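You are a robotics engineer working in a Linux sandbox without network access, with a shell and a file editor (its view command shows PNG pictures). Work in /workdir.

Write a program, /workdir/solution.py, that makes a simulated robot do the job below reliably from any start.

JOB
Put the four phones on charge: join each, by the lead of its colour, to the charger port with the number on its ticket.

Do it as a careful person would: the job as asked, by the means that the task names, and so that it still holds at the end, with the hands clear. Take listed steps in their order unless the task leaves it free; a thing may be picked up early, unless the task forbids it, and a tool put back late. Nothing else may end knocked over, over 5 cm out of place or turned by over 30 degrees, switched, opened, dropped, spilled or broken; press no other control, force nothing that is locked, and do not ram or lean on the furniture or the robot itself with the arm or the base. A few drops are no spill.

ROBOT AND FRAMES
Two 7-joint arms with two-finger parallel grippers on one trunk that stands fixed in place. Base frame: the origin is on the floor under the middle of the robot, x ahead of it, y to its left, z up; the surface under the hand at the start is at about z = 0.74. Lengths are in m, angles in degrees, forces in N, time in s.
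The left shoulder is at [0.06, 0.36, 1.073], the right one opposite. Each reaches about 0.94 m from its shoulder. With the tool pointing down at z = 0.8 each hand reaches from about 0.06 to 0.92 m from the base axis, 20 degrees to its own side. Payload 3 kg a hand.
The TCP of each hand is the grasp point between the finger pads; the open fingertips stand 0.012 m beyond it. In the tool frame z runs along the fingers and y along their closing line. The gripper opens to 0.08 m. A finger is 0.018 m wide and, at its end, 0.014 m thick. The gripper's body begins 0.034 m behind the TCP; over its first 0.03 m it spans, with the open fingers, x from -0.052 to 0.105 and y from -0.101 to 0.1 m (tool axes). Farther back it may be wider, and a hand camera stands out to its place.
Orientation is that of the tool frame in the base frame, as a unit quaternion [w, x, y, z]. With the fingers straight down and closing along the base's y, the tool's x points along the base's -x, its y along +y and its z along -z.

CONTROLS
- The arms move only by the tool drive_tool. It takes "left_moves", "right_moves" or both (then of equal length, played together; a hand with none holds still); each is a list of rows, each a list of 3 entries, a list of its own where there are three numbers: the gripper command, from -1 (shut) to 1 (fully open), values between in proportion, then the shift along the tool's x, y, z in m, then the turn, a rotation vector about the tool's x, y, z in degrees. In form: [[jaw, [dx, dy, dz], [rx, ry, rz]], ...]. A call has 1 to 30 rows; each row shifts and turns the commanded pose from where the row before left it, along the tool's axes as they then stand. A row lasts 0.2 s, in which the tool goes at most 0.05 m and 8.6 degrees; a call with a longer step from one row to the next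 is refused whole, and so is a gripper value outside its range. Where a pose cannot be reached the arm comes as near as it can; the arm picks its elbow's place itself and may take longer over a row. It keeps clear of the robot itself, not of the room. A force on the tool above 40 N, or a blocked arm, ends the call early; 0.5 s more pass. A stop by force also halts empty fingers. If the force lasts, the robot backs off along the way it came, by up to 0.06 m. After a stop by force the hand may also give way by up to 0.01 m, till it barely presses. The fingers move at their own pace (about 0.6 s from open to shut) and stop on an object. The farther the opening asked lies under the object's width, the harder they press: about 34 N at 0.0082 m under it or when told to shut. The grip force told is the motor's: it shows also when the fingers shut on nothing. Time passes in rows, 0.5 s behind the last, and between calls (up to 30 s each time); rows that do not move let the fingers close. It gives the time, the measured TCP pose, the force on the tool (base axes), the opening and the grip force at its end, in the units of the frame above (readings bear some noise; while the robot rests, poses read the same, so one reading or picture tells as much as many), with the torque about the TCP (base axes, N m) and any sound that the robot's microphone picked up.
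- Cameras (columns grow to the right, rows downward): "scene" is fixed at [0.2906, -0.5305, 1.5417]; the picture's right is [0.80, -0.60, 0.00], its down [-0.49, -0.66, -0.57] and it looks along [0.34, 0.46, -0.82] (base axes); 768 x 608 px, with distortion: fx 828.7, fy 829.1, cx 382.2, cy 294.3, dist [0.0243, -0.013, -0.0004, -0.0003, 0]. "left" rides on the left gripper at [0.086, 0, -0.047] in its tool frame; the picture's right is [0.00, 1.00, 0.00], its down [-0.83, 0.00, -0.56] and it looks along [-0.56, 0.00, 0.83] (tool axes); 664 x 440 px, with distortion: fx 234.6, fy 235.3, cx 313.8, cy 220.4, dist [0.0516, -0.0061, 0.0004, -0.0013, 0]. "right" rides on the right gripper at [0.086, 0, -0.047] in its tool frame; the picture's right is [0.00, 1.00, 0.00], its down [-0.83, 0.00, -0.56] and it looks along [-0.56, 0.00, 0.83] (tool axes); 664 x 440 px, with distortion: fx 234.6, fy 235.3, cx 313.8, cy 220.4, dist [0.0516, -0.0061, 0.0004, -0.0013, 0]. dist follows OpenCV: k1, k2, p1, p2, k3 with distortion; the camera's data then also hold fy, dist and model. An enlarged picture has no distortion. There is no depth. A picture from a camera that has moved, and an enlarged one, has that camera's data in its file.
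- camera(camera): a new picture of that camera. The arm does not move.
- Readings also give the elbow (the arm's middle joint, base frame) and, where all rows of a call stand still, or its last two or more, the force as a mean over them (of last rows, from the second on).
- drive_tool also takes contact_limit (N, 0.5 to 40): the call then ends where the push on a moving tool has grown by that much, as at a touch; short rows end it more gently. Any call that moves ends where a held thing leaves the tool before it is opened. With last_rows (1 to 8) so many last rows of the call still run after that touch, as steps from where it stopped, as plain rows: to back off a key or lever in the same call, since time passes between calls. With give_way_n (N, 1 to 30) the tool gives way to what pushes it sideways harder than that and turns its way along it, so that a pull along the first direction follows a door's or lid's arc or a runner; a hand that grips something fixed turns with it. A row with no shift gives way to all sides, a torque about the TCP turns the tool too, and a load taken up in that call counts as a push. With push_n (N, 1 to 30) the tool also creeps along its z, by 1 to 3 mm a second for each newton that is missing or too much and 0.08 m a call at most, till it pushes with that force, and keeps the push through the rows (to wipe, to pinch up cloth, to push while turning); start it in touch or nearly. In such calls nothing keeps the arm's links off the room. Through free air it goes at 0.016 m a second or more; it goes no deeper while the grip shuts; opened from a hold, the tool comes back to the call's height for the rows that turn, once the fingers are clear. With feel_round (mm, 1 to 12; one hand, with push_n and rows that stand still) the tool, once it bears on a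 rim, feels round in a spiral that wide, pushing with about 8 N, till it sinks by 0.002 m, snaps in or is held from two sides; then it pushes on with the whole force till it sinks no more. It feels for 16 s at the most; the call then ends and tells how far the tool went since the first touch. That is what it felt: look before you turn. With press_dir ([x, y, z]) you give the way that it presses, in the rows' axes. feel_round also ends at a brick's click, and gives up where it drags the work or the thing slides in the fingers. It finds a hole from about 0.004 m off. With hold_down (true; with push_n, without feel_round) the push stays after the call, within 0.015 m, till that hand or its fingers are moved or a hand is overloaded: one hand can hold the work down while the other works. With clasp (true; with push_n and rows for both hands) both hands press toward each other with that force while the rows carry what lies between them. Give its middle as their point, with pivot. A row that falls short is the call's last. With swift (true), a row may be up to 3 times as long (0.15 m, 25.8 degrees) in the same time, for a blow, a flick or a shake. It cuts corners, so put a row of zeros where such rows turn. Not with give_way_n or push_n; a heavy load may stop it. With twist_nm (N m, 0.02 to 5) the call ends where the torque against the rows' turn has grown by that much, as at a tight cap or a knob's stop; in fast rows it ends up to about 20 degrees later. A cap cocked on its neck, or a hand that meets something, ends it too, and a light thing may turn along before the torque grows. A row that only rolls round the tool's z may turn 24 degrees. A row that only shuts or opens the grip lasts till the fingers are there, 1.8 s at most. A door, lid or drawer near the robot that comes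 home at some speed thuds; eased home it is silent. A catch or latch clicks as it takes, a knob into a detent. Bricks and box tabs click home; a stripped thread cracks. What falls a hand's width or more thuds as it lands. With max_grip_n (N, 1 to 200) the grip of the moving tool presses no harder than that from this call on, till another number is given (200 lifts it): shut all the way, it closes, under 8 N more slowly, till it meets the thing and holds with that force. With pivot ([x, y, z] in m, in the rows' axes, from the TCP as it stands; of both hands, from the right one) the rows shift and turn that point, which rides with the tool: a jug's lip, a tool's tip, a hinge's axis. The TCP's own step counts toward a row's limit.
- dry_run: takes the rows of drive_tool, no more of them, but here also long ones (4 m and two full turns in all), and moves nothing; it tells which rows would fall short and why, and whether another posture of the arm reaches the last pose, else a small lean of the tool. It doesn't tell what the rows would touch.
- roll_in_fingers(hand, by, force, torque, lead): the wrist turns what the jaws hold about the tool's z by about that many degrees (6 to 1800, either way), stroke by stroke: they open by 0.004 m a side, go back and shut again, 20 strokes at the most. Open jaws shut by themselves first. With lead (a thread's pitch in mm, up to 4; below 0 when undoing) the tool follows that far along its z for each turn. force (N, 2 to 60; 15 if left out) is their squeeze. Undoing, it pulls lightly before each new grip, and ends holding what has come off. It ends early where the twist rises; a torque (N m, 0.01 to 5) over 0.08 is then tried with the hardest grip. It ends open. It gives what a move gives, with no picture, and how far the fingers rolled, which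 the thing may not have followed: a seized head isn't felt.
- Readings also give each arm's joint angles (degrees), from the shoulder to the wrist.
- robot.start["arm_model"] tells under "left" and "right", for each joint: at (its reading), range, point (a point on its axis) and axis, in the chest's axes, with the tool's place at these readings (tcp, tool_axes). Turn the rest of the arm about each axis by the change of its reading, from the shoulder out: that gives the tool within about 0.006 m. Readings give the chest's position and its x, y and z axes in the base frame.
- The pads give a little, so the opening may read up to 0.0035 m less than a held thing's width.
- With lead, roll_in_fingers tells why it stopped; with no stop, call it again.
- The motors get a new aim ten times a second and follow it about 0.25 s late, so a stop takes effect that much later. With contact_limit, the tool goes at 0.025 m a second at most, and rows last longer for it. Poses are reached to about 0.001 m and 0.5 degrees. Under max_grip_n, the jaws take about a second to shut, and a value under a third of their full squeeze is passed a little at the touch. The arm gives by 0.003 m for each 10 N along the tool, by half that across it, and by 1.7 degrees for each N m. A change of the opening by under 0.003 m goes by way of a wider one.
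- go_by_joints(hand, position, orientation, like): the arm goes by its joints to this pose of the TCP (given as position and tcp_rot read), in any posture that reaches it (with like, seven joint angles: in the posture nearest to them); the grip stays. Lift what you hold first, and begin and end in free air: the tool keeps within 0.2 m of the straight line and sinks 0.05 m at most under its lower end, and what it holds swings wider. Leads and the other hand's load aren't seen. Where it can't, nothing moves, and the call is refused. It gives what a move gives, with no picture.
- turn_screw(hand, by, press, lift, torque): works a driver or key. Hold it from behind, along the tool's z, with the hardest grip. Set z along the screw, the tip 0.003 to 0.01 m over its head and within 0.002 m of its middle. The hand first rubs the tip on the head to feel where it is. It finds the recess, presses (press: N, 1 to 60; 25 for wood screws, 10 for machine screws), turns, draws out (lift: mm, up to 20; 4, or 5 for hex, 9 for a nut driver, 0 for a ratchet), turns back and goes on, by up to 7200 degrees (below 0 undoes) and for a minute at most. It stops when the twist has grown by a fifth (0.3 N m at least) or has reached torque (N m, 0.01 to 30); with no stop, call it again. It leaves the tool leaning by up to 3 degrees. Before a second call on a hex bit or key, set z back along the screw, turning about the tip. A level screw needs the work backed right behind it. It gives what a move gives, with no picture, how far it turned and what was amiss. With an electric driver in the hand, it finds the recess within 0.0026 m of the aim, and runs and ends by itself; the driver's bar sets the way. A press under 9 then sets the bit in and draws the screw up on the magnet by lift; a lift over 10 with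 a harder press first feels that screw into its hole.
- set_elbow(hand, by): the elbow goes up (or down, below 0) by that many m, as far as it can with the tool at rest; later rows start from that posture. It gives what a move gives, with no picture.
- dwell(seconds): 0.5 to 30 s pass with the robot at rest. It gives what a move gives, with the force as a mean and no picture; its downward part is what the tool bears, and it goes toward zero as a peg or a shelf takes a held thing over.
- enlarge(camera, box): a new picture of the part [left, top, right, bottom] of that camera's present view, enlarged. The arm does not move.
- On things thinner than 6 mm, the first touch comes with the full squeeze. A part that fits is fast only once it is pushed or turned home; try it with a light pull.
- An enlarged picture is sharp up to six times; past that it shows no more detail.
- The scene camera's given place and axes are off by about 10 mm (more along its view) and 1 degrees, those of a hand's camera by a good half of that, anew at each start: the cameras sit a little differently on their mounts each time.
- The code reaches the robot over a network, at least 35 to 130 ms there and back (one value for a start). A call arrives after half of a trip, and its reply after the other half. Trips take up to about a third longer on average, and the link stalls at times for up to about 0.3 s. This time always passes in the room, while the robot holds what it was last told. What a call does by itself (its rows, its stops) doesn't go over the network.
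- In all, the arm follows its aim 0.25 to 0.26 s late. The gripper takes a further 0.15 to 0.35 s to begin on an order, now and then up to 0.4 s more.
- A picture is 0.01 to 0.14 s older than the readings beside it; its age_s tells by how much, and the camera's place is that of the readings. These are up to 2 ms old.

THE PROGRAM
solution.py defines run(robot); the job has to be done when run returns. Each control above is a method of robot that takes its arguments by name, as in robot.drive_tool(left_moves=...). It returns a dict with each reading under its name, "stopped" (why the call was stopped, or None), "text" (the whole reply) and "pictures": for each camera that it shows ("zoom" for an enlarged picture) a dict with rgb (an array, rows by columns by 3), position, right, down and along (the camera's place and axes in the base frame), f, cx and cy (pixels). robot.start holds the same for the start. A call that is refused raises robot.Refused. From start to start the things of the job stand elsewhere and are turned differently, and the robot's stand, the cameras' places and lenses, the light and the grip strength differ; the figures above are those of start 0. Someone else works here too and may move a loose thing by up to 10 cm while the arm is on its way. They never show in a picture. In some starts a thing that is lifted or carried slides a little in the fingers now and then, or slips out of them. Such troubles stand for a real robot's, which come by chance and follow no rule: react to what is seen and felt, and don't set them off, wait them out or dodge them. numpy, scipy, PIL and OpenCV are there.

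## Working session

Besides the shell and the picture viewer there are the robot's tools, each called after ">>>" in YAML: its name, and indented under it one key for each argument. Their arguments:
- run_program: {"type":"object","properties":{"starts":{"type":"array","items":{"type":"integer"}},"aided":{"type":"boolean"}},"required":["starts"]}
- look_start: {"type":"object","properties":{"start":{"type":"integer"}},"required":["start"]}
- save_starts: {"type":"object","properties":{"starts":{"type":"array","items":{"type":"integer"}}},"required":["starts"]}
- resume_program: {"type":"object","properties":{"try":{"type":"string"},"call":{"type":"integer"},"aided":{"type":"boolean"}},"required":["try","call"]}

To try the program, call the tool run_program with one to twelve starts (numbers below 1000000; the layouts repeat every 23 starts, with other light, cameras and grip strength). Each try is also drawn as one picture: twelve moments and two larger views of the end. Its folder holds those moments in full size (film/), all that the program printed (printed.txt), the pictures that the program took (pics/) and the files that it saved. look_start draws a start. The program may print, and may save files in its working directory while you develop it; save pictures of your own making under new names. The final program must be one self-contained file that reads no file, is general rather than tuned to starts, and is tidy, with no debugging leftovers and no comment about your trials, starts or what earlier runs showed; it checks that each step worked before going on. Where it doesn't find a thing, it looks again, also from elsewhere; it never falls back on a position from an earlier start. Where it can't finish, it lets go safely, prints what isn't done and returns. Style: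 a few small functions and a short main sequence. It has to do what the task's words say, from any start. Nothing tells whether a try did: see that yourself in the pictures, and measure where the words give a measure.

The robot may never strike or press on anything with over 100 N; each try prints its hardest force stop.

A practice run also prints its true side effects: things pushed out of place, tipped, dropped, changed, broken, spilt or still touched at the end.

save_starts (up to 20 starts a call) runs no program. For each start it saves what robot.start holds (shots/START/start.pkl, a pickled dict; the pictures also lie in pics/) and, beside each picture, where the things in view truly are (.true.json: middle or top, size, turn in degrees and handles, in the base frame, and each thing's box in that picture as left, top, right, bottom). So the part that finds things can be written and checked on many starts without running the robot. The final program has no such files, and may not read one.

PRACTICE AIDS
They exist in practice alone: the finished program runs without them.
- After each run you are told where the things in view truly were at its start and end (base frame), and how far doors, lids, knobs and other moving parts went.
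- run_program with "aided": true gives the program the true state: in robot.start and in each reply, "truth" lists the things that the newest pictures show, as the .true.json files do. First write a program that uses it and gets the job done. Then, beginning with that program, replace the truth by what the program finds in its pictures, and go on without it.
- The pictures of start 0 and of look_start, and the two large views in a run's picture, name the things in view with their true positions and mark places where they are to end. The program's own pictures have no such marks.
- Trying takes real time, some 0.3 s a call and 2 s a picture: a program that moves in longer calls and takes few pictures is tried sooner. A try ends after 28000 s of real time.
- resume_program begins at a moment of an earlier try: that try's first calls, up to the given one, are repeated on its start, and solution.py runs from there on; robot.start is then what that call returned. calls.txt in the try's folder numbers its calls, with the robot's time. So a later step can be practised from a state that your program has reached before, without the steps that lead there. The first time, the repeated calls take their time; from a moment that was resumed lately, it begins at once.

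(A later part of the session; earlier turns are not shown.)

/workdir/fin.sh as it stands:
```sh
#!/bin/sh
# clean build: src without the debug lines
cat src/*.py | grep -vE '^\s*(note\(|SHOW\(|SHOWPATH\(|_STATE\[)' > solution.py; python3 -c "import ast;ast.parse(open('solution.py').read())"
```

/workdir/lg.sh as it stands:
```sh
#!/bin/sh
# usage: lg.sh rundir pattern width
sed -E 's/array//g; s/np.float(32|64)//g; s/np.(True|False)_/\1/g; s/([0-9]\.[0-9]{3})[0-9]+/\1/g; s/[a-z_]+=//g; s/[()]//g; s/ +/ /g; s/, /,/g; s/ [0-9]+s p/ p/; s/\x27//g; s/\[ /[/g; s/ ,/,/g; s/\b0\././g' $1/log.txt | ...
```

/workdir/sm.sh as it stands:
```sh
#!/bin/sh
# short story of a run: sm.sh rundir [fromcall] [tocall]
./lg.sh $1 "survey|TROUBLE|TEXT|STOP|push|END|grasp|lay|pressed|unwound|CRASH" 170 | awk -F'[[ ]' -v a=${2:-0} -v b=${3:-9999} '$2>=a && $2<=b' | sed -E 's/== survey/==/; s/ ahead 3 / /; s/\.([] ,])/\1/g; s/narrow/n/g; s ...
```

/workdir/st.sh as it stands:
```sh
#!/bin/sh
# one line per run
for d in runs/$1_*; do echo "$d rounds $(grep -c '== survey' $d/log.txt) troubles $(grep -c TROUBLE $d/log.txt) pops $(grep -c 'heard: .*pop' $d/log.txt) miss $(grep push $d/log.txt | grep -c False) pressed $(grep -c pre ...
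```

>>> run_program:
  starts: [2312,2313,2314,2315,2316,2317,2318,2319,2320,2321,2322,2326]
  aided: true

```text
start 2312: the program ran to its end; ended at 819 s after 504 calls; force stops 0; side effects: none; picture: runs/028_start2312/film.png
truly, at the start (base frame, m): red charging lead middle [0.555, 0.065, 0.74]; wide red plug middle [0.637, 0.035, 0.744], turned -128.0 degrees; narrow red plug middle [0.601, -0.008, 0.744], turned -128.0 degrees; yellow charging lead middle [0.735, -0.411, 0.742]; wide yellow plug middle [0.824, -0.405, 0.744], turned -103.0 degrees; narrow yellow plug middle [0.811, -0.46, 0.744], turned -103.0 degrees; blue charging lead middle [0.604, 0.185, 0.743]; wide blue plug middle [0.687, 0.221, 0.744], turned -90.0 degrees; narrow blue plug middle [0.684, 0.153, 0.744], turned -88.0 degrees; green charging lead middle [0.574, -0.139, 0.742]; wide green plug middle [0.636, -0.078, 0.744], turned -64.0 degrees; narrow green plug middle [0.66, -0.128, 0.744], turned -64.0 degrees
truly, at the end (base frame, m): red charging lead middle [0.664, 0.115, 0.778]; wide red plug middle [0.747, -0.022, 0.786], turned -90.0 degrees; narrow red plug middle [0.747, 0.206, 0.786], turned 90.0 degrees; yellow charging lead middle [0.686, 0.048, 0.767]; wide yellow plug middle [0.747, -0.058, 0.786], turned -90.0 degrees; narrow yellow plug middle [0.747, 0.103, 0.786], turned 90.0 degrees; blue charging lead middle [0.665, -0.116, 0.768]; wide blue plug middle [0.747, 0.013, 0.786], turned 90.0 degrees; narrow blue plug middle [0.747, -0.183, 0.786], turned -90.0 degrees; green charging lead middle [0.666, -0.223, 0.771]; wide green plug middle [0.747, -0.094, 0.786], turned 90.0 degrees; narrow green plug middle [0.747, -0.287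, 0.786], turned -90.0 degrees
Trying again: the left arm did not get where it was sent (stopped in row 10 (left hand): the held thing left the tool; the commanded pose is now the measured one).
Checking the plugs after a thud.

start 2313: the program ran to its end; ended at 813 s after 484 calls; force stops 1, the hardest at 40 N; side effects: none; picture: runs/028_start2313/film.png
truly, at the start (base frame, m): red charging lead middle [0.611, 0.016, 0.744]; wide red plug middle [0.682, 0.102, 0.744], turned -53.0 degrees; narrow red plug middle [0.715, 0.057, 0.744], turned -53.0 degrees; yellow charging lead middle [0.548, -0.288, 0.739]; wide yellow plug middle [0.63, -0.264, 0.744], turned -92.0 degrees; narrow yellow plug middle [0.628, -0.32, 0.744], turned -92.0 degrees; blue charging lead middle [0.609, 0.171, 0.742]; wide blue plug middle [0.688, 0.207, 0.744], turned -84.0 degrees; narrow blue plug middle [0.693, 0.152, 0.744], turned -84.0 degrees; green charging lead middle [0.602, -0.055, 0.742]; wide green plug middle [0.682, -0.023, 0.744], turned -87.0 degrees; narrow green plug middle [0.685, -0.079, 0.744], turned -87.0 degrees
truly, at the end (base frame, m): red charging lead middle [0.651, 0.109, 0.773]; wide red plug middle [0.747, -0.023, 0.786], turned -90.0 degrees; narrow red plug middle [0.747, 0.206, 0.786], turned 90.0 degrees; yellow charging lead middle [0.69, 0.05, 0.767]; wide yellow plug middle [0.747, -0.058, 0.786], turned -90.0 degrees; narrow yellow plug middle [0.747, 0.102, 0.786], turned 90.0 degrees; blue charging lead middle [0.666, -0.119, 0.767]; wide blue plug middle [0.747, 0.013, 0.786], turned 90.0 degrees; narrow blue plug middle [0.747, -0.183, 0.786], turned -90.0 degrees; green charging lead middle [0.666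, -0.223, 0.771]; wide green plug middle [0.747, -0.094, 0.786], turned 90.0 degrees; narrow green plug middle [0.747, -0.288, 0.786], turned -90.0 degrees

start 2314: the program ran to its end; ended at 786 s after 462 calls; force stops 0; side effects: none; picture: runs/028_start2314/film.png
truly, at the start (base frame, m): red charging lead middle [0.632, 0.048, 0.742]; wide red plug middle [0.71, 0.086, 0.744], turned -83.0 degrees; narrow red plug middle [0.717, 0.031, 0.744], turned -83.0 degrees; yellow charging lead middle [0.75, -0.461, 0.742]; wide yellow plug middle [0.846, -0.433, 0.744], turned -106.0 degrees; narrow yellow plug middle [0.83, -0.487, 0.744], turned -106.0 degrees; blue charging lead middle [0.609, 0.287, 0.742]; wide blue plug middle [0.692, 0.311, 0.744], turned -93.0 degrees; narrow blue plug middle [0.689, 0.255, 0.744], turned -93.0 degrees; green charging lead middle [0.61, -0.11, 0.742]; wide green plug middle [0.682, -0.062, 0.744], turned -76.0 degrees; narrow green plug middle [0.696, -0.117, 0.744], turned -75.0 degrees
truly, at the end (base frame, m): red charging lead middle [0.668, 0.07, 0.778]; wide red plug middle [0.747, -0.073, 0.786], turned -90.0 degrees; narrow red plug middle [0.747, 0.157, 0.786], turned 90.0 degrees; yellow charging lead middle [0.662, 0.008, 0.768]; wide yellow plug middle [0.747, -0.108, 0.786], turned -90.0 degrees; narrow yellow plug middle [0.747, 0.052, 0.786], turned 90.0 degrees; blue charging lead middle [0.667, -0.168, 0.769]; wide blue plug middle [0.747, -0.036, 0.786], turned 89.0 degrees; narrow blue plug middle [0.747, -0.233, 0.786], turned -90.0 degrees; green charging lead middle [0.666, -0.273, 0.771]; wide green plug middle [0.747, -0.144, 0.786], turned 90.0 degrees; narrow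 green plug middle [0.747, -0.337, 0.786], turned -90.0 degrees

start 2315: the program ran to its end; ended at 796 s after 497 calls; force stops 0; side effects: none; picture: runs/028_start2315/film.png
truly, at the start (base frame, m): red charging lead middle [0.597, 0.03, 0.742]; wide red plug middle [0.684, 0.033, 0.744], turned -107.0 degrees; narrow red plug middle [0.667, -0.02, 0.744], turned -107.0 degrees; yellow charging lead middle [0.664, -0.456, 0.742]; wide yellow plug middle [0.743, -0.419, 0.744], turned -84.0 degrees; narrow yellow plug middle [0.749, -0.475, 0.744], turned -84.0 degrees; blue charging lead middle [0.626, 0.238, 0.742]; wide blue plug middle [0.712, 0.223, 0.744], turned -118.0 degrees; narrow blue plug middle [0.685, 0.174, 0.744], turned -118.0 degrees; green charging lead middle [0.62, -0.249, 0.742]; wide green plug middle [0.701, -0.217, 0.744], turned -87.0 degrees; narrow green plug middle [0.703, -0.273, 0.744], turned -87.0 degrees
truly, at the end (base frame, m): red charging lead middle [0.667, 0.07, 0.777]; wide red plug middle [0.747, -0.072, 0.786], turned -90.0 degrees; narrow red plug middle [0.747, 0.157, 0.786], turned 90.0 degrees; yellow charging lead middle [0.665, 0.004, 0.77]; wide yellow plug middle [0.747, -0.108, 0.786], turned -90.0 degrees; narrow yellow plug middle [0.747, 0.053, 0.786], turned 90.0 degrees; blue charging lead middle [0.669, -0.171, 0.77]; wide blue plug middle [0.747, -0.036, 0.786], turned 90.0 degrees; narrow blue plug middle [0.747, -0.233, 0.786], turned -90.0 degrees; green charging lead middle [0.666, -0.273, 0.772]; wide green plug middle [0.747, -0.144, 0.786], turned 90.0 degrees; narrow green plug middle [0.747, -0.337, 0.786], turned -90.0 degrees

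start 2316: the program ran to its end; ended at 765 s after 465 calls; force stops 0; side effects: none; picture: runs/028_start2316/film.png
truly, at the start (base frame, m): red charging lead middle [0.579, 0.01, 0.743]; wide red plug middle [0.643, 0.065, 0.744], turned -69.0 degrees; narrow red plug middle [0.665, 0.017, 0.745], turned -67.0 degrees; yellow charging lead middle [0.628, -0.324, 0.742]; wide yellow plug middle [0.711, -0.349, 0.744], turned -125.0 degrees; narrow yellow plug middle [0.678, -0.395, 0.744], turned -125.0 degrees; blue charging lead middle [0.62, 0.236, 0.742]; wide blue plug middle [0.7, 0.27, 0.744], turned -86.0 degrees; narrow blue plug middle [0.704, 0.214, 0.744], turned -86.0 degrees; green charging lead middle [0.63, -0.078, 0.743]; wide green plug middle [0.715, -0.097, 0.744], turned -120.0 degrees; narrow green plug middle [0.685, -0.145, 0.744], turned -121.0 degrees
truly, at the end (base frame, m): red charging lead middle [0.664, 0.121, 0.771]; narrow red plug middle [0.747, 0.207, 0.786], turned 90.0 degrees; yellow charging lead middle [0.664, 0.054, 0.769]; narrow yellow plug middle [0.747, 0.103, 0.786], turned 90.0 degrees; blue charging lead middle [0.67, -0.123, 0.766]; wide blue plug middle [0.747, 0.014, 0.786], turned 90.0 degrees; narrow blue plug middle [0.747, -0.183, 0.786], turned -90.0 degrees; green charging lead middle [0.668, -0.178, 0.779]; wide green plug middle [0.747, -0.094, 0.786], turned -90.0 degrees; narrow green plug middle [0.747, -0.287, 0.786], turned -90.0 degrees

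start 2317: the program ran to its end; ended at 752 s after 452 calls; force stops 0; side effects: none; picture: runs/028_start2317/film.png
truly, at the start (base frame, m): red charging lead middle [0.613, 0.03, 0.742]; wide red plug middle [0.683, 0.08, 0.744], turned -73.0 degrees; narrow red plug middle [0.699, 0.027, 0.744], turned -74.0 degrees; yellow charging lead middle [0.595, -0.428, 0.742]; wide yellow plug middle [0.681, -0.42, 0.744], turned -104.0 degrees; narrow yellow plug middle [0.668, -0.474, 0.744], turned -104.0 degrees; blue charging lead middle [0.642, 0.22, 0.742]; wide blue plug middle [0.729, 0.211, 0.744], turned -114.0 degrees; narrow blue plug middle [0.705, 0.16, 0.744], turned -114.0 degrees; green charging lead middle [0.591, -0.13, 0.743]; wide green plug middle [0.677, -0.116, 0.744], turned -99.0 degrees; narrow green plug middle [0.667, -0.172, 0.744], turned -99.0 degrees
truly, at the end (base frame, m): red charging lead middle [0.666, 0.071, 0.778]; wide red plug middle [0.747, -0.072, 0.786], turned -90.0 degrees; narrow red plug middle [0.747, 0.157, 0.786], turned 90.0 degrees; yellow charging lead middle [0.665, 0.004, 0.771]; wide yellow plug middle [0.747, -0.108, 0.786], turned -90.0 degrees; narrow yellow plug middle [0.747, 0.053, 0.786], turned 90.0 degrees; blue charging lead middle [0.668, -0.17, 0.77]; wide blue plug middle [0.747, -0.036, 0.786], turned 90.0 degrees; narrow blue plug middle [0.747, -0.233, 0.786], turned -90.0 degrees; green charging lead middle [0.666, -0.273, 0.771]; wide green plug middle [0.747, -0.144, 0.786], turned 90.0 degrees; narrow green plug middle [0.747, -0.337, 0.786], turned -90.0 degrees

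start 2318: the program ran to its end; ended at 788 s after 459 calls; force stops 0; side effects: none; picture: runs/028_start2318/film.png
truly, at the start (base frame, m): red charging lead middle [0.624, 0.093, 0.742]; wide red plug middle [0.693, 0.146, 0.744], turned -72.0 degrees; narrow red plug middle [0.71, 0.092, 0.744], turned -72.0 degrees; yellow charging lead middle [0.547, -0.319, 0.739]; wide yellow plug middle [0.623, -0.277, 0.744], turned -81.0 degrees; narrow yellow plug middle [0.632, -0.333, 0.744], turned -81.0 degrees; blue charging lead middle [0.71, 0.312, 0.742]; wide blue plug middle [0.788, 0.351, 0.744], turned -82.0 degrees; narrow blue plug middle [0.795, 0.296, 0.744], turned -82.0 degrees; green charging lead middle [0.58, -0.107, 0.742]; wide green plug middle [0.661, -0.077, 0.744], turned -88.0 degrees; narrow green plug middle [0.662, -0.133, 0.744], turned -88.0 degrees
truly, at the end (base frame, m): red charging lead middle [0.668, 0.121, 0.778]; wide red plug middle [0.747, -0.023, 0.787], turned -90.0 degrees; narrow red plug middle [0.747, 0.207, 0.786], turned 90.0 degrees; yellow charging lead middle [0.666, 0.052, 0.771]; wide yellow plug middle [0.747, -0.058, 0.786], turned -90.0 degrees; narrow yellow plug middle [0.747, 0.102, 0.786], turned 90.0 degrees; blue charging lead middle [0.668, -0.12, 0.772]; wide blue plug middle [0.747, 0.014, 0.786], turned 90.0 degrees; narrow blue plug middle [0.747, -0.183, 0.786], turned -90.0 degrees; green charging lead middle [0.666, -0.223, 0.77]; wide green plug middle [0.747, -0.094, 0.786], turned 90.0 degrees; narrow green plug middle [0.747, -0.287, 0.786], turned -90.0 degrees

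start 2319: the program ran to its end; ended at 851 s after 518 calls; force stops 0; side effects: none; picture: runs/028_start2319/film.png
truly, at the start (base frame, m): red charging lead middle [0.587, -0.072, 0.742]; wide red plug middle [0.657, -0.021, 0.744], turned -73.0 degrees; narrow red plug middle [0.673, -0.075, 0.744], turned -73.0 degrees; yellow charging lead middle [0.625, -0.383, 0.742]; wide yellow plug middle [0.718, -0.392, 0.744], turned -122.0 degrees; narrow yellow plug middle [0.689, -0.44, 0.744], turned -122.0 degrees; blue charging lead middle [0.558, 0.153, 0.741]; wide blue plug middle [0.606, 0.225, 0.744], turned -52.0 degrees; narrow blue plug middle [0.64, 0.181, 0.744], turned -52.0 degrees; green charging lead middle [0.615, -0.231, 0.742]; wide green plug middle [0.698, -0.254, 0.744], turned -124.0 degrees; narrow green plug middle [0.667, -0.3, 0.744], turned -124.0 degrees
truly, at the end (base frame, m): red charging lead middle [0.668, 0.022, 0.771]; wide red plug middle [0.747, -0.123, 0.786], turned -90.0 degrees; narrow red plug middle [0.747, 0.107, 0.786], turned 90.0 degrees; yellow charging lead middle [0.664, -0.046, 0.766]; wide yellow plug middle [0.747, -0.158, 0.786], turned -90.0 degrees; narrow yellow plug middle [0.747, 0.002, 0.786], turned 90.0 degrees; blue charging lead middle [0.66, -0.18, 0.759]; wide blue plug middle [0.747, -0.086, 0.786], turned -90.0 degrees; narrow blue plug middle [0.747, -0.283, 0.785], turned -90.0 degrees; green charging lead middle [0.666, -0.323, 0.771]; wide green plug middle [0.747, -0.195, 0.786], turned 90.0 degrees; narrow green plug middle [0.747, -0.387, 0.786], turned -90.0 degrees
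Trying again: the fingers shut on something other than expected.

start 2320: the program ran to its end; ended at 783 s after 469 calls; force stops 0; side effects: none; picture: runs/028_start2320/film.png
truly, at the start (base frame, m): red charging lead middle [0.646, 0.03, 0.745]; wide red plug middle [0.725, 0.11, 0.744], turned -58.0 degrees; narrow red plug middle [0.749, 0.063, 0.744], turned -57.0 degrees; yellow charging lead middle [0.691, -0.377, 0.742]; wide yellow plug middle [0.777, -0.39, 0.744], turned -118.0 degrees; narrow yellow plug middle [0.751, -0.44, 0.744], turned -118.0 degrees; blue charging lead middle [0.537, 0.207, 0.737]; wide blue plug middle [0.591, 0.275, 0.744], turned -57.0 degrees; narrow blue plug middle [0.621, 0.228, 0.744], turned -57.0 degrees; green charging lead middle [0.634, -0.023, 0.742]; wide green plug middle [0.711, 0.017, 0.744], turned -82.0 degrees; narrow green plug middle [0.719, -0.039, 0.744], turned -82.0 degrees
truly, at the end (base frame, m): red charging lead middle [0.651, 0.112, 0.767]; wide red plug middle [0.747, -0.022, 0.786], turned -90.0 degrees; narrow red plug middle [0.747, 0.207, 0.785], turned 90.0 degrees; yellow charging lead middle [0.665, 0.054, 0.771]; wide yellow plug middle [0.747, -0.058, 0.786], turned -90.0 degrees; narrow yellow plug middle [0.747, 0.103, 0.786], turned 90.0 degrees; blue charging lead middle [0.704, -0.116, 0.777]; wide blue plug middle [0.747, 0.014, 0.786], turned 90.0 degrees; narrow blue plug middle [0.747, -0.183, 0.786], turned -90.0 degrees; green charging lead middle [0.666, -0.223, 0.771]; wide green plug middle [0.747, -0.094, 0.786], turned 90.0 degrees; narrow green plug middle [0.747, -0.287, 0.786], turned -90.0 degrees

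start 2321: the program ran to its end; ended at 774 s after 461 calls; force stops 0; side effects: none; picture: runs/028_start2321/film.png
truly, at the start (base frame, m): red charging lead middle [0.645, 0.149, 0.742]; wide red plug middle [0.727, 0.175, 0.744], turned -91.0 degrees; narrow red plug middle [0.726, 0.12, 0.744], turned -91.0 degrees; yellow charging lead middle [0.55, -0.367, 0.74]; wide yellow plug middle [0.612, -0.307, 0.745], turned -66.0 degrees; narrow yellow plug middle [0.636, -0.359, 0.744], turned -65.0 degrees; blue charging lead middle [0.617, 0.285, 0.743]; wide blue plug middle [0.704, 0.291, 0.744], turned -104.0 degrees; narrow blue plug middle [0.689, 0.237, 0.745], turned -105.0 degrees; green charging lead middle [0.643, -0.24, 0.742]; wide green plug middle [0.715, -0.192, 0.744], turned -75.0 degrees; narrow green plug middle [0.729, -0.246, 0.744], turned -75.0 degrees
truly, at the end (base frame, m): red charging lead middle [0.667, 0.12, 0.779]; wide red plug middle [0.747, -0.023, 0.786], turned -90.0 degrees; narrow red plug middle [0.747, 0.207, 0.786], turned 90.0 degrees; yellow charging lead middle [0.665, 0.054, 0.771]; wide yellow plug middle [0.747, -0.058, 0.786], turned -90.0 degrees; narrow yellow plug middle [0.747, 0.102, 0.786], turned 90.0 degrees; blue charging lead middle [0.669, -0.121, 0.771]; wide blue plug middle [0.747, 0.014, 0.786], turned 90.0 degrees; narrow blue plug middle [0.747, -0.183, 0.786], turned -90.0 degrees; green charging lead middle [0.666, -0.222, 0.771]; wide green plug middle [0.747, -0.094, 0.786], turned 90.0 degrees; narrow green plug middle [0.747, -0.287, 0.786], turned -90.0 degrees

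start 2322: the program ran to its end; ended at 759 s after 454 calls; force stops 0; side effects: none; picture: runs/028_start2322/film.png
truly, at the start (base frame, m): red charging lead middle [0.624, 0.048, 0.743]; wide red plug middle [0.682, 0.116, 0.744], turned -59.0 degrees; narrow red plug middle [0.709, 0.068, 0.744], turned -60.0 degrees; yellow charging lead middle [0.582, -0.241, 0.742]; wide yellow plug middle [0.668, -0.253, 0.744], turned -116.0 degrees; narrow yellow plug middle [0.643, -0.303, 0.744], turned -116.0 degrees; blue charging lead middle [0.582, 0.273, 0.742]; wide blue plug middle [0.628, 0.346, 0.744], turned -51.0 degrees; narrow blue plug middle [0.663, 0.303, 0.744], turned -51.0 degrees; green charging lead middle [0.63, -0.036, 0.742]; wide green plug middle [0.716, -0.02, 0.745], turned -96.0 degrees; narrow green plug middle [0.708, -0.075, 0.744], turned -98.0 degrees
truly, at the end (base frame, m): red charging lead middle [0.666, 0.221, 0.776]; wide red plug middle [0.747, 0.078, 0.786], turned -90.0 degrees; narrow red plug middle [0.747, 0.307, 0.786], turned 90.0 degrees; yellow charging lead middle [0.666, 0.153, 0.771]; wide yellow plug middle [0.747, 0.042, 0.786], turned -90.0 degrees; narrow yellow plug middle [0.747, 0.203, 0.786], turned 90.0 degrees; blue charging lead middle [0.671, -0.023, 0.769]; wide blue plug middle [0.747, 0.114, 0.786], turned 90.0 degrees; narrow blue plug middle [0.747, -0.083, 0.786], turned -90.0 degrees; green charging lead middle [0.666, -0.122, 0.771]; wide green plug middle [0.747, 0.006, 0.786], turned 90.0 degrees; narrow green plug middle [0.747, -0.187, 0.786], turned -90.0 degrees

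start 2326: the program ran to its end; ended at 822 s after 493 calls; force stops 0; side effects: none; picture: runs/028_start2326/film.png
truly, at the start (base frame, m): red charging lead middle [0.601, 0.048, 0.742]; wide red plug middle [0.684, 0.023, 0.744], turned -126.0 degrees; narrow red plug middle [0.651, -0.022, 0.744], turned -126.0 degrees; yellow charging lead middle [0.703, -0.457, 0.742]; wide yellow plug middle [0.759, -0.391, 0.744], turned -59.0 degrees; narrow yellow plug middle [0.788, -0.438, 0.744], turned -59.0 degrees; blue charging lead middle [0.632, 0.269, 0.742]; wide blue plug middle [0.717, 0.283, 0.744], turned -99.0 degrees; narrow blue plug middle [0.708, 0.228, 0.744], turned -99.0 degrees; green charging lead middle [0.619, -0.15, 0.742]; wide green plug middle [0.689, -0.099, 0.744], turned -72.0 degrees; narrow green plug middle [0.706, -0.152, 0.744], turned -72.0 degrees
truly, at the end (base frame, m): red charging lead middle [0.667, 0.12, 0.78]; wide red plug middle [0.747, -0.022, 0.786], turned -90.0 degrees; narrow red plug middle [0.747, 0.207, 0.786], turned 90.0 degrees; yellow charging lead middle [0.665, 0.053, 0.771]; wide yellow plug middle [0.747, -0.058, 0.786], turned -90.0 degrees; narrow yellow plug middle [0.747, 0.103, 0.786], turned 90.0 degrees; blue charging lead middle [0.668, -0.12, 0.77]; wide blue plug middle [0.747, 0.014, 0.786], turned 90.0 degrees; narrow blue plug middle [0.747, -0.183, 0.786], turned -90.0 degrees; green charging lead middle [0.666, -0.223, 0.771]; wide green plug middle [0.747, -0.094, 0.786], turned 90.0 degrees; narrow green plug middle [0.747, -0.287, 0.786], turned -90.0 degrees
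```

```bash
cd /workdir && ./st.sh 028; grep -n -B4 -A4 STOPPED runs/028_start2313/log.txt | cut -c1-220; echo; ./sm.sh runs/028_start2312; grep -h "down" runs/028_*/log.txt | grep -c True; grep -h "down" runs/028_*/log.txt | wc -l
```

```text
runs/028_start2312 rounds 13 troubles 1 pops 0 miss 0 pressed 0 stops 1 [504 819s p76] END 8 set()
runs/028_start2313 rounds 12 troubles 0 pops 0 miss 0 pressed 0 stops 1 [484 813s p71] END 8 set()
runs/028_start2314 rounds 12 troubles 0 pops 0 miss 0 pressed 0 stops 0 [462 786s p71] END 8 set()
runs/028_start2315 rounds 12 troubles 0 pops 0 miss 1 pressed 0 stops 0 [497 796s p72] END 8 set()
runs/028_start2316 rounds 12 troubles 0 pops 0 miss 0 pressed 0 stops 0 [465 765s p71] END 8 set()
runs/028_start2317 rounds 12 troubles 0 pops 0 miss 0 pressed 0 stops 0 [452 752s p71] END 8 set()
runs/028_start2318 rounds 12 troubles 0 pops 0 miss 0 pressed 0 stops 0 [459 788s p71] END 8 set()
runs/028_start2319 rounds 14 troubles 1 pops 0 miss 0 pressed 0 stops 0 [518 851s p78] END 8 set()
runs/028_start2320 rounds 12 troubles 0 pops 0 miss 0 pressed 0 stops 0 [469 783s p71] END 8 set()
runs/028_start2321 rounds 12 troubles 0 pops 0 miss 0 pressed 0 stops 0 [461 774s p71] END 8 set()
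runs/028_start2322 rounds 12 troubles 0 pops 0 miss 0 pressed 0 stops 0 [454 759s p71] END 8 set()
runs/028_start2326 rounds 12 troubles 0 pops 0 miss 0 pressed 0 stops 0 [493 822s p71] END 8 set()
30-[189 340s p33] == survey yellow 0 [('wide', array([ -96., -421.]), -14, 0.14), ('narrow', array([ -58., -502.]), -38, 0.16)]
31-[193 347s p34] close Plug(colour='yellow', kind='wide', place=array([ 0.6639, -0.4607, 0.7435]), yaw=np.float64(-10.5), misfit=np.float32(0.11324936), on_edge=False) [0.11, 0.45, 0.31, 0.48] ('TRUE', array([-0.9 , -0.
32-[193 347s p34] grasp right 0 [-11. 10. 0.] ahead 3 True
33-[199 357s p34] down [-0.2014 0.5736 -0.4412] [0.3 0.4 0.5] False
34:[200 358s p34] STOPPED stopped in row 1 (right hand): the force on the tool passed its limit at 40 N (the readings are from after the stop); the commanded pose is now the measured one
35-[200 358s p34] gripped 0.015 [0.7 1.1 2.3]
36-[201 359s p34] layout ('yellow', 'narrow') right -43.94 [-88. 179.] 0
37-[210 390s p35] hold [-3.0505 11.4868 9.7403] from [-2.925 12.6877 10. ] 0.06238 ('TRUE', array([-3.1104, 0.429 , 11.7133]), 62, -1.0)
38-[215 398s p35] push ('yellow', 'wide') [-0.1397 -0.0853 0.5272] True [-0.8 0.4 0.1]


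[70 p21] == blue 0 [w,[-72,262],2,.19,n,[-74,194],0,.19] | l 0 [ 10] | lay aside [-98 477]
[99 p24] == red 0 [w,[-123,76],-38,.14,n,[-158,32],-38,.14] | l 0 [-38 10] | lay aside [-98 288]
[129 p27] == yellow 0 [w,[66,-365],-14,.14,n,[54,-420],-15,.14] | r 16 [-2 3 4] ahead 6 | lay aside [-98 -477]
[161 p30] == green 0 [w,[-123,-37],28,.18,n,[-98,-87],27,.2] | r 0 [27 10] | lay aside [-98 -268]
[191 p33] == yellow 0 [w,[-93,-421],-15,.12,n,[-50,-492],-38,.13] | r 0 [-13 10] | Ln [-88 179] | IN
[227 p37] == yellow 0 [n,[-86,177],40,.19] | l 0 [39 10] | IN
[255 p41] == blue 0 [w,[-92,410],-21,.18,n,[-71,535],18,.19] | l 0 [-24 10] | Ln [-88 -139] | STOPPED stopped in row 10 left hand: the held thing left the tool; the commanded pose is now the measured 
[289 p46] == blue 0 [w,[-41,437],8,.19,n,[-71,533],27,.17] | l 0 [5 10] | Ln [-107 -159] | IN
[324 p50] == blue 0 [n,[-105,-164],-45,.15] | r 0 [-45 10] | IN
[355 p54] == red 0 [w,[-92,337],-38,.15,n,[-56,271],-38,.19] | l 0 [-38 10] | Ln [-88 219] | IN
[390 p58] == red 0 [n,[-77,230],42,.18] | l 8 [44 3 -4] | IN
[418 p62] == green 0 [w,[-98,-341],-21,.19,n,[-74,-204],20,.19] | r 0 [-21 10] | Ln [-88 -248] | IN
[453 p66] == green 0 [n,[-88,-255],-33,.18] | r 0 [-33 10] | IN | END 8 set

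0
147
```

```bash
cd /workdir && grep -nE "^(19[6-9]|20[0-2]) " runs/028_start2313/trace.txt | cut -c1-260; head -3 runs/028_start2313/trace.txt | cut -c1-200; sed -n 31p runs/028_start2313/log.txt | cut -c1-400; grep -n calibrated runs/028_start2313/log.txt | cut -c1-200; cat dev/hook.py | head -80
```

```text
104:196 right n1 jaw -0.43 d [ 4.4  0.2 19.1] lim None -> [0.6585, -0.4587, 0.7661] F [-0.8, -0.1, -0.4] w 0.0231 J [ -5  37  -4 120   7  13  -4] 
105:197 right n1 jaw -0.43 d [-0.5 -0.7 -0.2] lim None -> [0.6582, -0.4588, 0.766] F [-0.1, -0.3, 0.6] w 0.0231 J [ -5  37  -3 120   7  13  -4] 
106:198 right n1 jaw -0.43 d [-0.7 -0.6 -0.2] lim None -> [0.6588, -0.4602, 0.7664] F [-0.2, 0.0, 0.0] w 0.0231 J [ -5  37  -3 119   7  13  -4] 
107:199 right n8 jaw -0.43 d [ 1.9  0.4 10.8] lim 5 -> [0.6587, -0.4592, 0.755] F [0.3, 0.4, 0.5] w 0.0231 J [ -5  39  -3 119   7  12  -4] 
108:200 right n1 jaw -1.00 d [0 0 0] lim None -> [0.6588, -0.4591, 0.7555] F [0.7, 1.1, 2.3] w 0.015 J [ -5  39  -3 119   7  12  -4] stopped in row 1 (right hand): the force on the tool passed its limit 
109:201 right n6 jaw -1.00 d [-15.5   0.  -87.6] lim None -> [0.6593, -0.4575, 0.8439] F [-0.6, -1.1, -0.5] w 0.015 J [ -3  27  -6 122   6  21  -2] 
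110:202 right n30 jaw -1.00 d [-203.8   83.3 -357.8] lim None -> [0.7034, -0.3847, 1.2563] F [-0.4, 0.0, 0.5] w 0.015 J [  2  -6  -4 114  -2  29   2] 
1 left n3 jaw 1.00 d [-48.2 -61.2  64.8] lim None -> [0.5985, 0.171, 1.0007] F [-0.2, -0.1, -0.2] w 0.0798 J [ 10   3  10 130 -10  33  28] 
4 right n4 jaw 1.00 d [-94.4  64.8  63.2] lim None -> [0.6, -0.1701, 1.0004] F [0.5, 0.3, -0.3] w 0.0799 J [  9   4  11 130 -10  33  28] 
9 left n10 jaw 1.00 d [-205.2 -316.7   69.6] lim None -> [0.6873, 0.1604, 0.9135] F [-0.8, -0.6, 0.7] w 0.0798 J [  2  27  16 110  -4  36 -27] 
[193 347s p34] close Plug(colour='yellow', kind='wide', place=array([ 0.6639, -0.4607, 0.7435]), yaw=np.float64(-10.5), misfit=np.float32(0.11324936), on_edge=False) [0.11, 0.45, 0.31, 0.48] ('TRUE', array([-0.9 , -0.3 , 0.5459]), np.float64(-0.5), 90, [0.74, 0.749])
1:[34 43s p10] calibrated left 3346 0.1285 [-1.6345 -1.9633 0.0689] [-0.175 -0.06 -0.2626] 0.7411
2:[60 77s p18] calibrated right 5588 0.1402 [6.9678 1.8064 3.2728] [ 0.1958 -0.1344 -0.6259] 0.7395
import pickle as _pk, os as _os, traceback as _tb
np.set_printoptions(suppress=True, precision=4, linewidth=200)
_LOG = [None]; _TR = [None]; _REC = []; _CLOCK = [0, 0]
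def _fmt(a):
    if isinstance(a, (float, np.floating)): return f'{a:.4g}'
    if isinstance(a, dict): return '{' + ', '.join(f'{k}: {_fmt(v)}' for k, v in a.items()) + '}'
    return ' '.join(str(a).split())
def note(*a):
    if _LOG[0]: _LOG[0].write(f'[{_CLOCK[1]} {_CLOCK[0]:.0f}s p{len(_REC)}] ' + ' '.join(_fmt(x) for x in a) + '\n')
    else: print(*[_fmt(x) for x in a])
TRUTH = {}
class _Spy:
    def __init__(s, r): s.r = r; s.start = r.start; s.Refused = r.Refused
    def __getattr__(s, n):
        def f(**kw):
            r = getattr(s.r, n)(**kw); _CLOCK[0] = r.get('clock', _CLOCK[0]); _CLOCK[1] += 1
            for t in r.get('truth', []) or []: TRUTH[t['name']] = t
            for k, p in (r.get('pictures') or {}).items():
                h = _HANDS.get(kw.get('camera'))
                _REC.append(dict(pic=dict(p, rgb=cv2.imencode('.png', p['rgb'])[1]), key=k, side=kw.get('camera'), truth=r.get('truth'), call=_CLOCK[1],
                                 hand=h and {a: getattr(h, a) for a in ('mount', 'grey', 'table', 'position', 'axes', 'opening', 'angles')}))
            if n == 'drive_tool':
                s_ = 'left' if 'left_moves' in kw else 'right'; rows = kw[s_ + '_moves']
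                _TR[0].write(f"{_CLOCK[1]} {s_} n{len(rows)} jaw {rows[0][0]:.2f} d {np.round(np.sum([w[1] for w in rows], 0) * 1000, 1)} lim {kw.get('contact_limit')} -> {r[s_ + '_position']} F {r[s_ + '_force']} w {r[s_ + '_grip_width']} J {np.round(r[s_ + '_joint angles']).astype(int)} {(r['stopped'] or '')[:70]}\n")
            if r.get('stopped') and 'as much as was asked' not in r['stopped']: note('STOPPED', r['stopped'])
            heard = [l for l in r.get('text', '').split('\n') if l.startswith('heard') or 'short' in l or 'reach' in l]
            if heard and heard != ['heard: snap']: note('TEXT', heard)
            return r
        return f
_HANDS = {}; _STATE = {}
_hinit = Hand.__init__
def _hi(s, robot, name): _hinit(s, robot, name); _HANDS[name] = s
Hand.__init__ = _hi
_run = run
def run(robot):
    _LOG[0] = open('log.txt', 'w', buffering=1)
    _TR[0] = open('trace.txt', 'w', buffering=1)
    try: _run(_Spy(robot))
    except Exception: note('CRASH', _tb.format_exc()); raise
    finally: _pk.dump(dict(rec=_REC, state=_STATE), open('rec.pkl', 'wb'))
def TRUTHOF(p):
    t = TRUTH.get(f'{p.kind} {p.colour} plug')
    return t and ('TRUE', (np.array(t['centre']) - p.place) * 1000, (t['yaw'] + 90 - p.yaw + 180) % 360 - 180, t['tilt'], t['foot_top_z'])
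def HELDTRUTH(h, p):
    t = TRUTH.get(f'{p.kind} {p.colour} plug')
    return t and ('TRUE', (np.array(t['centre']) - h.position) @ h.axes * 1000, t['tilt'], t['yaw'] + 90)
def SHOW(view, outs):
    im = view.rgb.astype(np.uint8).copy()
    for P in outs: cv2.polylines(im, [(cv2.convexHull(P.astype(np.float32)) * 16).astype(np.int32)], True, (255, 255, 255), 1, 8, 4)
    if _LOG[0]: cv2.imwrite(f'fit_{len(_REC):03d}.jpg', im[:, :, ::-1])
    else: SHOWN.append(im)
SHOWN = []

def SHOWPATH(plan, path):
    pts = grid(plan.origin, [plan.pixel, 0, 0], [0, plan.pixel, 0], plan.seen.shape)
    im = np.clip(plan.view.sample(pts, plan.view.rgb)[0], 0, 255).astype(np.uint8).copy()
    for c, r in plan.pixels(path): cv2.circle(im, (int(round(c)), int(round(r))), 1, (255, 255, 255), -1)
    im = im[::-1, ::-1]
    if _LOG[0]: cv2.imwrite(f'path_{len(_REC):03d}.jpg', im[:, :, ::-1])
    else: SHOWN.append(im)
```

```bash
cd /workdir && cat dev/endpics.py; python dev/endpics.py 028_2316 2>&1 | tail -3; sh fin.sh; cp solution.py final_v8.py; grep -cE "note\(|SHOW|_STATE|TRUTH" solution.py; awk 'length>120' solution.py | wc -l; python -m pyflakes solution.py 2>&1 | head -5; wc -l solution.py
```

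```text
import sys,glob,cv2,numpy as np
rows=[]
for d in sys.argv[1:]:
    fs=sorted(glob.glob(f'runs/{d.replace("_","_start")}/pics/*.png'))[-8:]
    ims=[cv2.imread(fs[k])[::-1,::-1][60:400,82:582].copy() for k in (1,4,6)]
    cv2.putText(ims[0],d,(5,20),0,.7,(0,0,255),2); rows.append(np.hstack(ims))
cv2.imwrite('dev/g.png',np.vstack(rows))
0
0
python3.13: No module named pyflakes
1384 solution.py
```

View /workdir/dev/g.png

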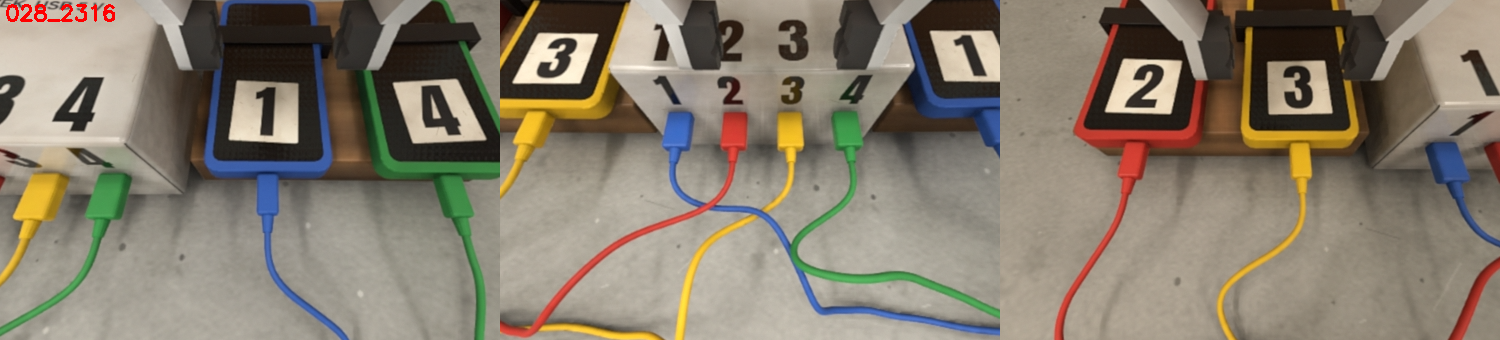

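```bash
cd /workdir && cat src/d_plugs.py | grep -vE '^\s*(note\(|SHOW\(|SHOWPATH\(|_STATE\[)'; ls runs | sed 's/.*_start//' | sort -n | uniq | tr '\n' ' '; ls shots | sort -n | tr '\n' ' '
```

```text
# ---------------------------------------------------------------- seeing plugs and leads

@dataclass
class Plug:
    colour: str
    kind: str
    place: np.ndarray  # middle of its body
    yaw: float  # the way its tongue points
    misfit: float = 0.0
    on_edge: bool = False

    @property
    def name(self):
        return self.colour, self.kind


def plug_shape(kind, on_edge=False):
    """Points on a plug's rounded body and on its sleeve; x points to the tongue."""
    ball = np.array([p for p in product((0, 0.5, 1), repeat=3) if max(p) == 1])
    corner = np.array(BODY[kind]) / 2 + 0.0018 * (ball / np.linalg.norm(ball, axis=1, keepdims=True) - 1)
    body = np.vstack([corner * signs for signs in product((-1, 1), repeat=3)])
    ring = np.array([np.roll(heading(angle), 1) for angle in range(0, 360, 20)])
    rear = np.array([-BODY[kind][0] / 2, 0, 0])
    sleeve = np.vstack([rear + 0.0037 * ring, rear - [SLEEVE, 0, 0] + 0.0028 * ring])
    return [body[:, [0, 2, 1]] if on_edge else body, sleeve]


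def fill_hull(image, pixels):
    cv2.fillConvexPoly(image, cv2.convexHull(np.round(pixels * 16).astype(np.int32)), 1, shift=4)


class Plan:
    """A view redrawn as from straight above, at the level of the leads, without the phones and seated plugs."""

    def __init__(self, view, rack, middle, half_size, pixel, level=0.004):
        self.view, self.pixel, self.eye = view, pixel, view.pose()[0]
        shape = tuple(2 * round(half / pixel) + 1 for half in half_size)
        self.origin = np.array([*(middle[:2] - pixel * (np.array(shape) // 2)), view.hand.table + level])
        points = grid(self.origin, [pixel, 0, 0], [0, pixel, 0], shape)
        clear, *layers = view.sample(points, view.clear, *view.colours.values())
        self.seen, self.colours = clear > 0.99, {}
        for colour, layer in zip(HUES, layers):
            hidden = np.zeros(shape, np.uint8)
            for kind in [None] + [kind for kind in BODY if (colour, kind) in rack.seated]:
                corners = np.array(list(product(*np.reshape(rack.box_of(colour, kind), (3, 2)) + [-0.003, 0.003])))
                fill_hull(hidden, self.pixels(turned(corners, rack.yaw) + [*rack.middle[:2], view.hand.table]))
            self.colours[colour] = layer * (clear > 0.99) * (hidden == 0)
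            self.seen &= hidden == 0
        self.clutter = np.max(list(self.colours.values()), axis=0)

    def others(self, colour):
        return np.max([layer for name, layer in self.colours.items() if name != colour], axis=0)

    def pixels(self, points):
        """Column and row at which the points show."""
        rays = points - self.eye
        level = self.eye + rays * (self.origin[2] - self.eye[2]) / np.minimum(rays[..., 2:], -1e-3)
        return (level - self.origin)[..., 1::-1] / self.pixel

    def place(self, row, column):
        return self.origin + self.pixel * np.array([row, column, 0])

    def at(self, layer, points):
        columns, rows = np.moveaxis(np.round(self.pixels(points)).astype(int), -1, 0)
        return layer[np.clip(rows, 0, layer.shape[0] - 1), np.clip(columns, 0, layer.shape[1] - 1)]


def fit_lying(plan, colour, kind, on_edge=False):
    """The pose near the plan's middle at which a plug's outline best fits the colour."""
    own, others = plan.colours[colour], plan.others(colour)
    missing = np.clip(1 - own - 0.75 * others - 0.5 * ~plan.seen, 0, 1).astype(np.float32)
    centre, half = np.array(own.shape) // 2, round(0.028 / plan.pixel)
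    middle = plan.place(*centre) + (BODY[kind][1] / 2 - 0.004) * on_edge * UP
    disc = cv2.getStructuringElement(cv2.MORPH_ELLIPSE, (2 * round(0.0035 / plan.pixel) + 1,) * 2)
    parts = plug_shape(kind, on_edge)
    parts.append(np.array(list(product((-0.02, -0.04), (-0.006, 0.006), (0,)))))  # where the lead leaves

    def attempt(yaw):
        body, sleeve, lead = masks = np.zeros((3, 2 * half + 1, 2 * half + 1), np.float32)
        for mask, part in zip(masks, parts):
            fill_hull(mask, plan.pixels(middle + turned(part, yaw)) - centre[::-1] + half)
        inside = np.maximum(body, sleeve)
        rim = cv2.dilate(inside, disc) * (1 - inside) * (1 - lead)
        cost = cv2.matchTemplate(missing, inside, cv2.TM_CCORR) + cv2.matchTemplate(own, rim, cv2.TM_CCORR)
        r, c = np.unravel_index(cost.argmin(), cost.shape)
        place = [*plan.place(r + half, c + half)[:2], middle[2]]
        return Plug(colour, kind, np.array(place), wrapped(yaw), cost[r, c] / inside.sum(), on_edge)

    rough = min(map(attempt, range(0, 360, 12)), key=lambda plug: plug.misfit)
    return min((attempt(rough.yaw + turn) for turn in np.arange(-7.5, 8, 1.5)), key=lambda plug: plug.misfit)


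def thick_spots(plan, colour, count=4):
    """Places where a colour is broader than a lead."""
    size = round(0.009 / plan.pixel)
    thick = cv2.blur(plan.colours[colour], (size, size))
    for _ in range(count):
        r, c = np.unravel_index(cv2.blur(thick, (size, size)).argmax(), thick.shape)
        if thick[r, c] < 0.55:
            return
        yield plan.place(r, c)
        cv2.circle(thick, (int(c), int(r)), round(0.018 / plan.pixel), 0, -1)


def find_plugs(plans, rack, colour):
    """The loose plugs of a lead, by kind; one that doesn't show is left out."""
    kinds = [kind for kind in BODY if (colour, kind) not in rack.seated]
    fits = []
    for plan in plans:
        for spot in thick_spots(plan, colour):
            nearest = min(np.linalg.norm(spot - other.eye) for other in plans)
            if np.linalg.norm(spot - plan.eye) < nearest + 0.06:
                patch = Plan(plan.view, rack, spot, (0.038, 0.038), 0.001)
                fits.append([fit_lying(patch, colour, kind) for kind in kinds])
    options = [[None] + [fit[k] for fit in fits] for k in range(len(kinds))]

    def cost(choice):
        found = [plug for plug in choice if plug]
        same = len(found) == 2 and np.linalg.norm(found[0].place - found[1].place) < 0.011
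        return sum(plug.misfit if plug else 0.47 for plug in choice) + 10 * same

    return {plug.kind: plug for plug in min(product(*options), key=cost) if plug}


def survey(hands, rack, shift):
    """Plans of the table in front of the rack, one from each hand; shift is forward and outward."""
    plans = []
    for hand in sorted(hands, key=lambda hand: hand.side * rack.local(hand.position)[1]):
        place = rack.place(shift[0] - 0.1, (0.245 + shift[1]) * hand.side)
        angles = (rack.yaw, -3, 0)
        hand.swing(hand.within_reach([*place[:2], hand.table + 0.22], angles), angles)
        plans.append(Plan(hand.look(), rack, hand.position + [0.03, 0, 0], (0.2, 0.35), 0.001))
    return plans


def look_down(hand, rack, place, height):
    """A view from the camera at that height over the place."""
    angles = (rack.yaw, -10, 0)
    return hand.look_from([*place[:2], hand.table + height] - tool_axes(*angles) @ [0.086, 0, -0.047], angles)


def look_closely(hand, rack, plug):
    """See a plug from above; gives its exact pose, or None, and a plan of what lies round it."""
    for _ in range(3):
        view = look_down(hand, rack, plug.place - 0.012 * rack.inward, 0.175)
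        patch = Plan(view, rack, plug.place, (0.045, 0.045), 0.0005)
        fits = [fit_lying(patch, plug.colour, kind, on_edge) for kind, on_edge in product(BODY, (False, True))
                if (plug.colour, kind) not in rack.seated]
        seen = min(fits, key=lambda fit: fit.misfit + 0.06 * fit.on_edge)
        if seen.misfit > 0.45 or np.linalg.norm(seen.place - plug.place) < 0.014:
            break
        plug = seen
    return seen if seen.misfit <= 0.45 else None, Plan(view, rack, plug.place, (0.13, 0.13), 0.0006)


def looks_seated(hand, rack, name):
    """Whether a plug, seen from above, sits square and right home in its port."""
    home = rack.port(*name, hand) - BODY[name[1]][0] / 2 * rack.inward
    view = look_down(hand, rack, home - 0.02 * rack.inward, 0.18)
    seen = fit_lying(Plan(view, replace(rack, seated=set()), home, (0.033, 0.033), 0.0004, home[2] - hand.table), *name)
    depth, left = np.subtract(rack.local(seen.place), rack.local(home))
    return seen.misfit < 0.35 and abs(seen.yaw - rack.yaw) < 4 and depth > -0.0006 and abs(left) < 0.002


def trace_lead(plan, colour, start, yaw):
    """Places along a lead that leaves start about that way, as far as it shows; it may pass under others."""
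    own = cv2.GaussianBlur(plan.colours[colour], (0, 0), 0.001 / plan.pixel)
    worth = np.max([own, 0.42 * plan.others(colour), 0.35 * ~plan.seen], axis=0) - 0.5
    turns = np.arange(-21, 22, 7)
    yaws, scores = yaw + 2.0 * turns, np.zeros(len(turns))
    paths = np.tile(plan.place(*plan.pixels(start)[::-1]), (len(turns), 1, 1))
    best, best_score = paths[0], 0
    while scores[0] > best_score - 2.5 and paths.shape[1] * STRIDE < 1.5 * SPAN:
        yaws = (yaws[:, None] + turns).ravel()
        ends = np.repeat(paths[:, -1], len(turns), axis=0) + STRIDE * heading(yaws)
        scores = (scores[:, None] - (turns / 35) ** 2).ravel() + plan.at(worth, ends)
        keep = np.argsort(-scores)[:80]
        yaws, scores, paths = yaws[keep], scores[keep], np.hstack([paths[keep // len(turns)], ends[keep, None]])
        if scores[0] > best_score:
            best, best_score = paths[0], scores[0]
    return best


def see_hold(view, plug, hold):
    """How a plug sits in the fingers, from its near and far edges in an enlarged view, or None.

    A hold is the x and z of the body's middle in the tool's frame, and the pitch that sets it level.
    """
    half = 0.37 * BODY[plug.kind][1]
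    points = grid(np.array([hold[0] - 0.04, -half, hold[1]]), [0.0001, 0, 0], [0, half / 10, 0], (800, 21))
    own, rgb = view.sample(view.from_tool(points), cv2.GaussianBlur(view.colours[plug.colour], (0, 0), 1.0), view.rgb)
    cover = (own > 0.15).mean(1)
    runs = np.flatnonzero(np.diff(np.concatenate([[0], cover > 0.9, [0]]))).reshape(-1, 2)
    if not len(runs):
        return None
    first, near = runs[np.diff(runs).argmax()]
    for start, end in runs[runs[:, 0] > first]:
        near = end if start - near < 20 else near  # a gleam may part the top from the rear
    faded = np.flatnonzero(cover[:first + 1] < 0.5).max(initial=0)  # the top may mirror the room before it ends
    profile = np.log(np.median(rgb, axis=1) + 20)
    sharpness = np.linalg.norm(profile[6:] - profile[:-6], axis=1)
    far = 3 + np.argmax(sharpness * np.exp(-((np.arange(len(sharpness)) + 13 - faded) / 50) ** 2))
    eye, body = (view.pose()[0] - view.tool_place) @ view.tool_axes, plug_shape(plug.kind)[0]

    def slopes(places):
        return np.arctan2(places[:, 0] - eye[0], places[:, 2] - eye[2])

    def misfit(x):
        outline = slopes([x[0], 0, x[1]] + body @ tool_axes(0, x[2]))
        gaps = [outline.min(), outline.max()] - slopes(points[[far, near - 1], 10])
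        return np.append(gaps / 0.002, (x - hold) / [0.002, 0.005, 10])

    fit = least_squares(misfit, hold, x_scale=[0.001, 0.001, 3])
    return fit.x if fit.cost < 2.5 else None


0 1 2 3 4 5 6 7 8 9 10 11 12 13 14 15 16 17 18 19 20 21 22 42 43 115 116 118 120 125 130 131 132 133 134 135 136 2300 2301 2302 2303 2304 2305 2306 2307 2308 2309 2310 2311 2312 2313 2314 2315 2316 2317 2318 2319 2320 2321 2322 2326 0 1 2 3 4 5 6 7 8 9 10 11 12 13 14 15 16 17 18 19 20 21 22 
```

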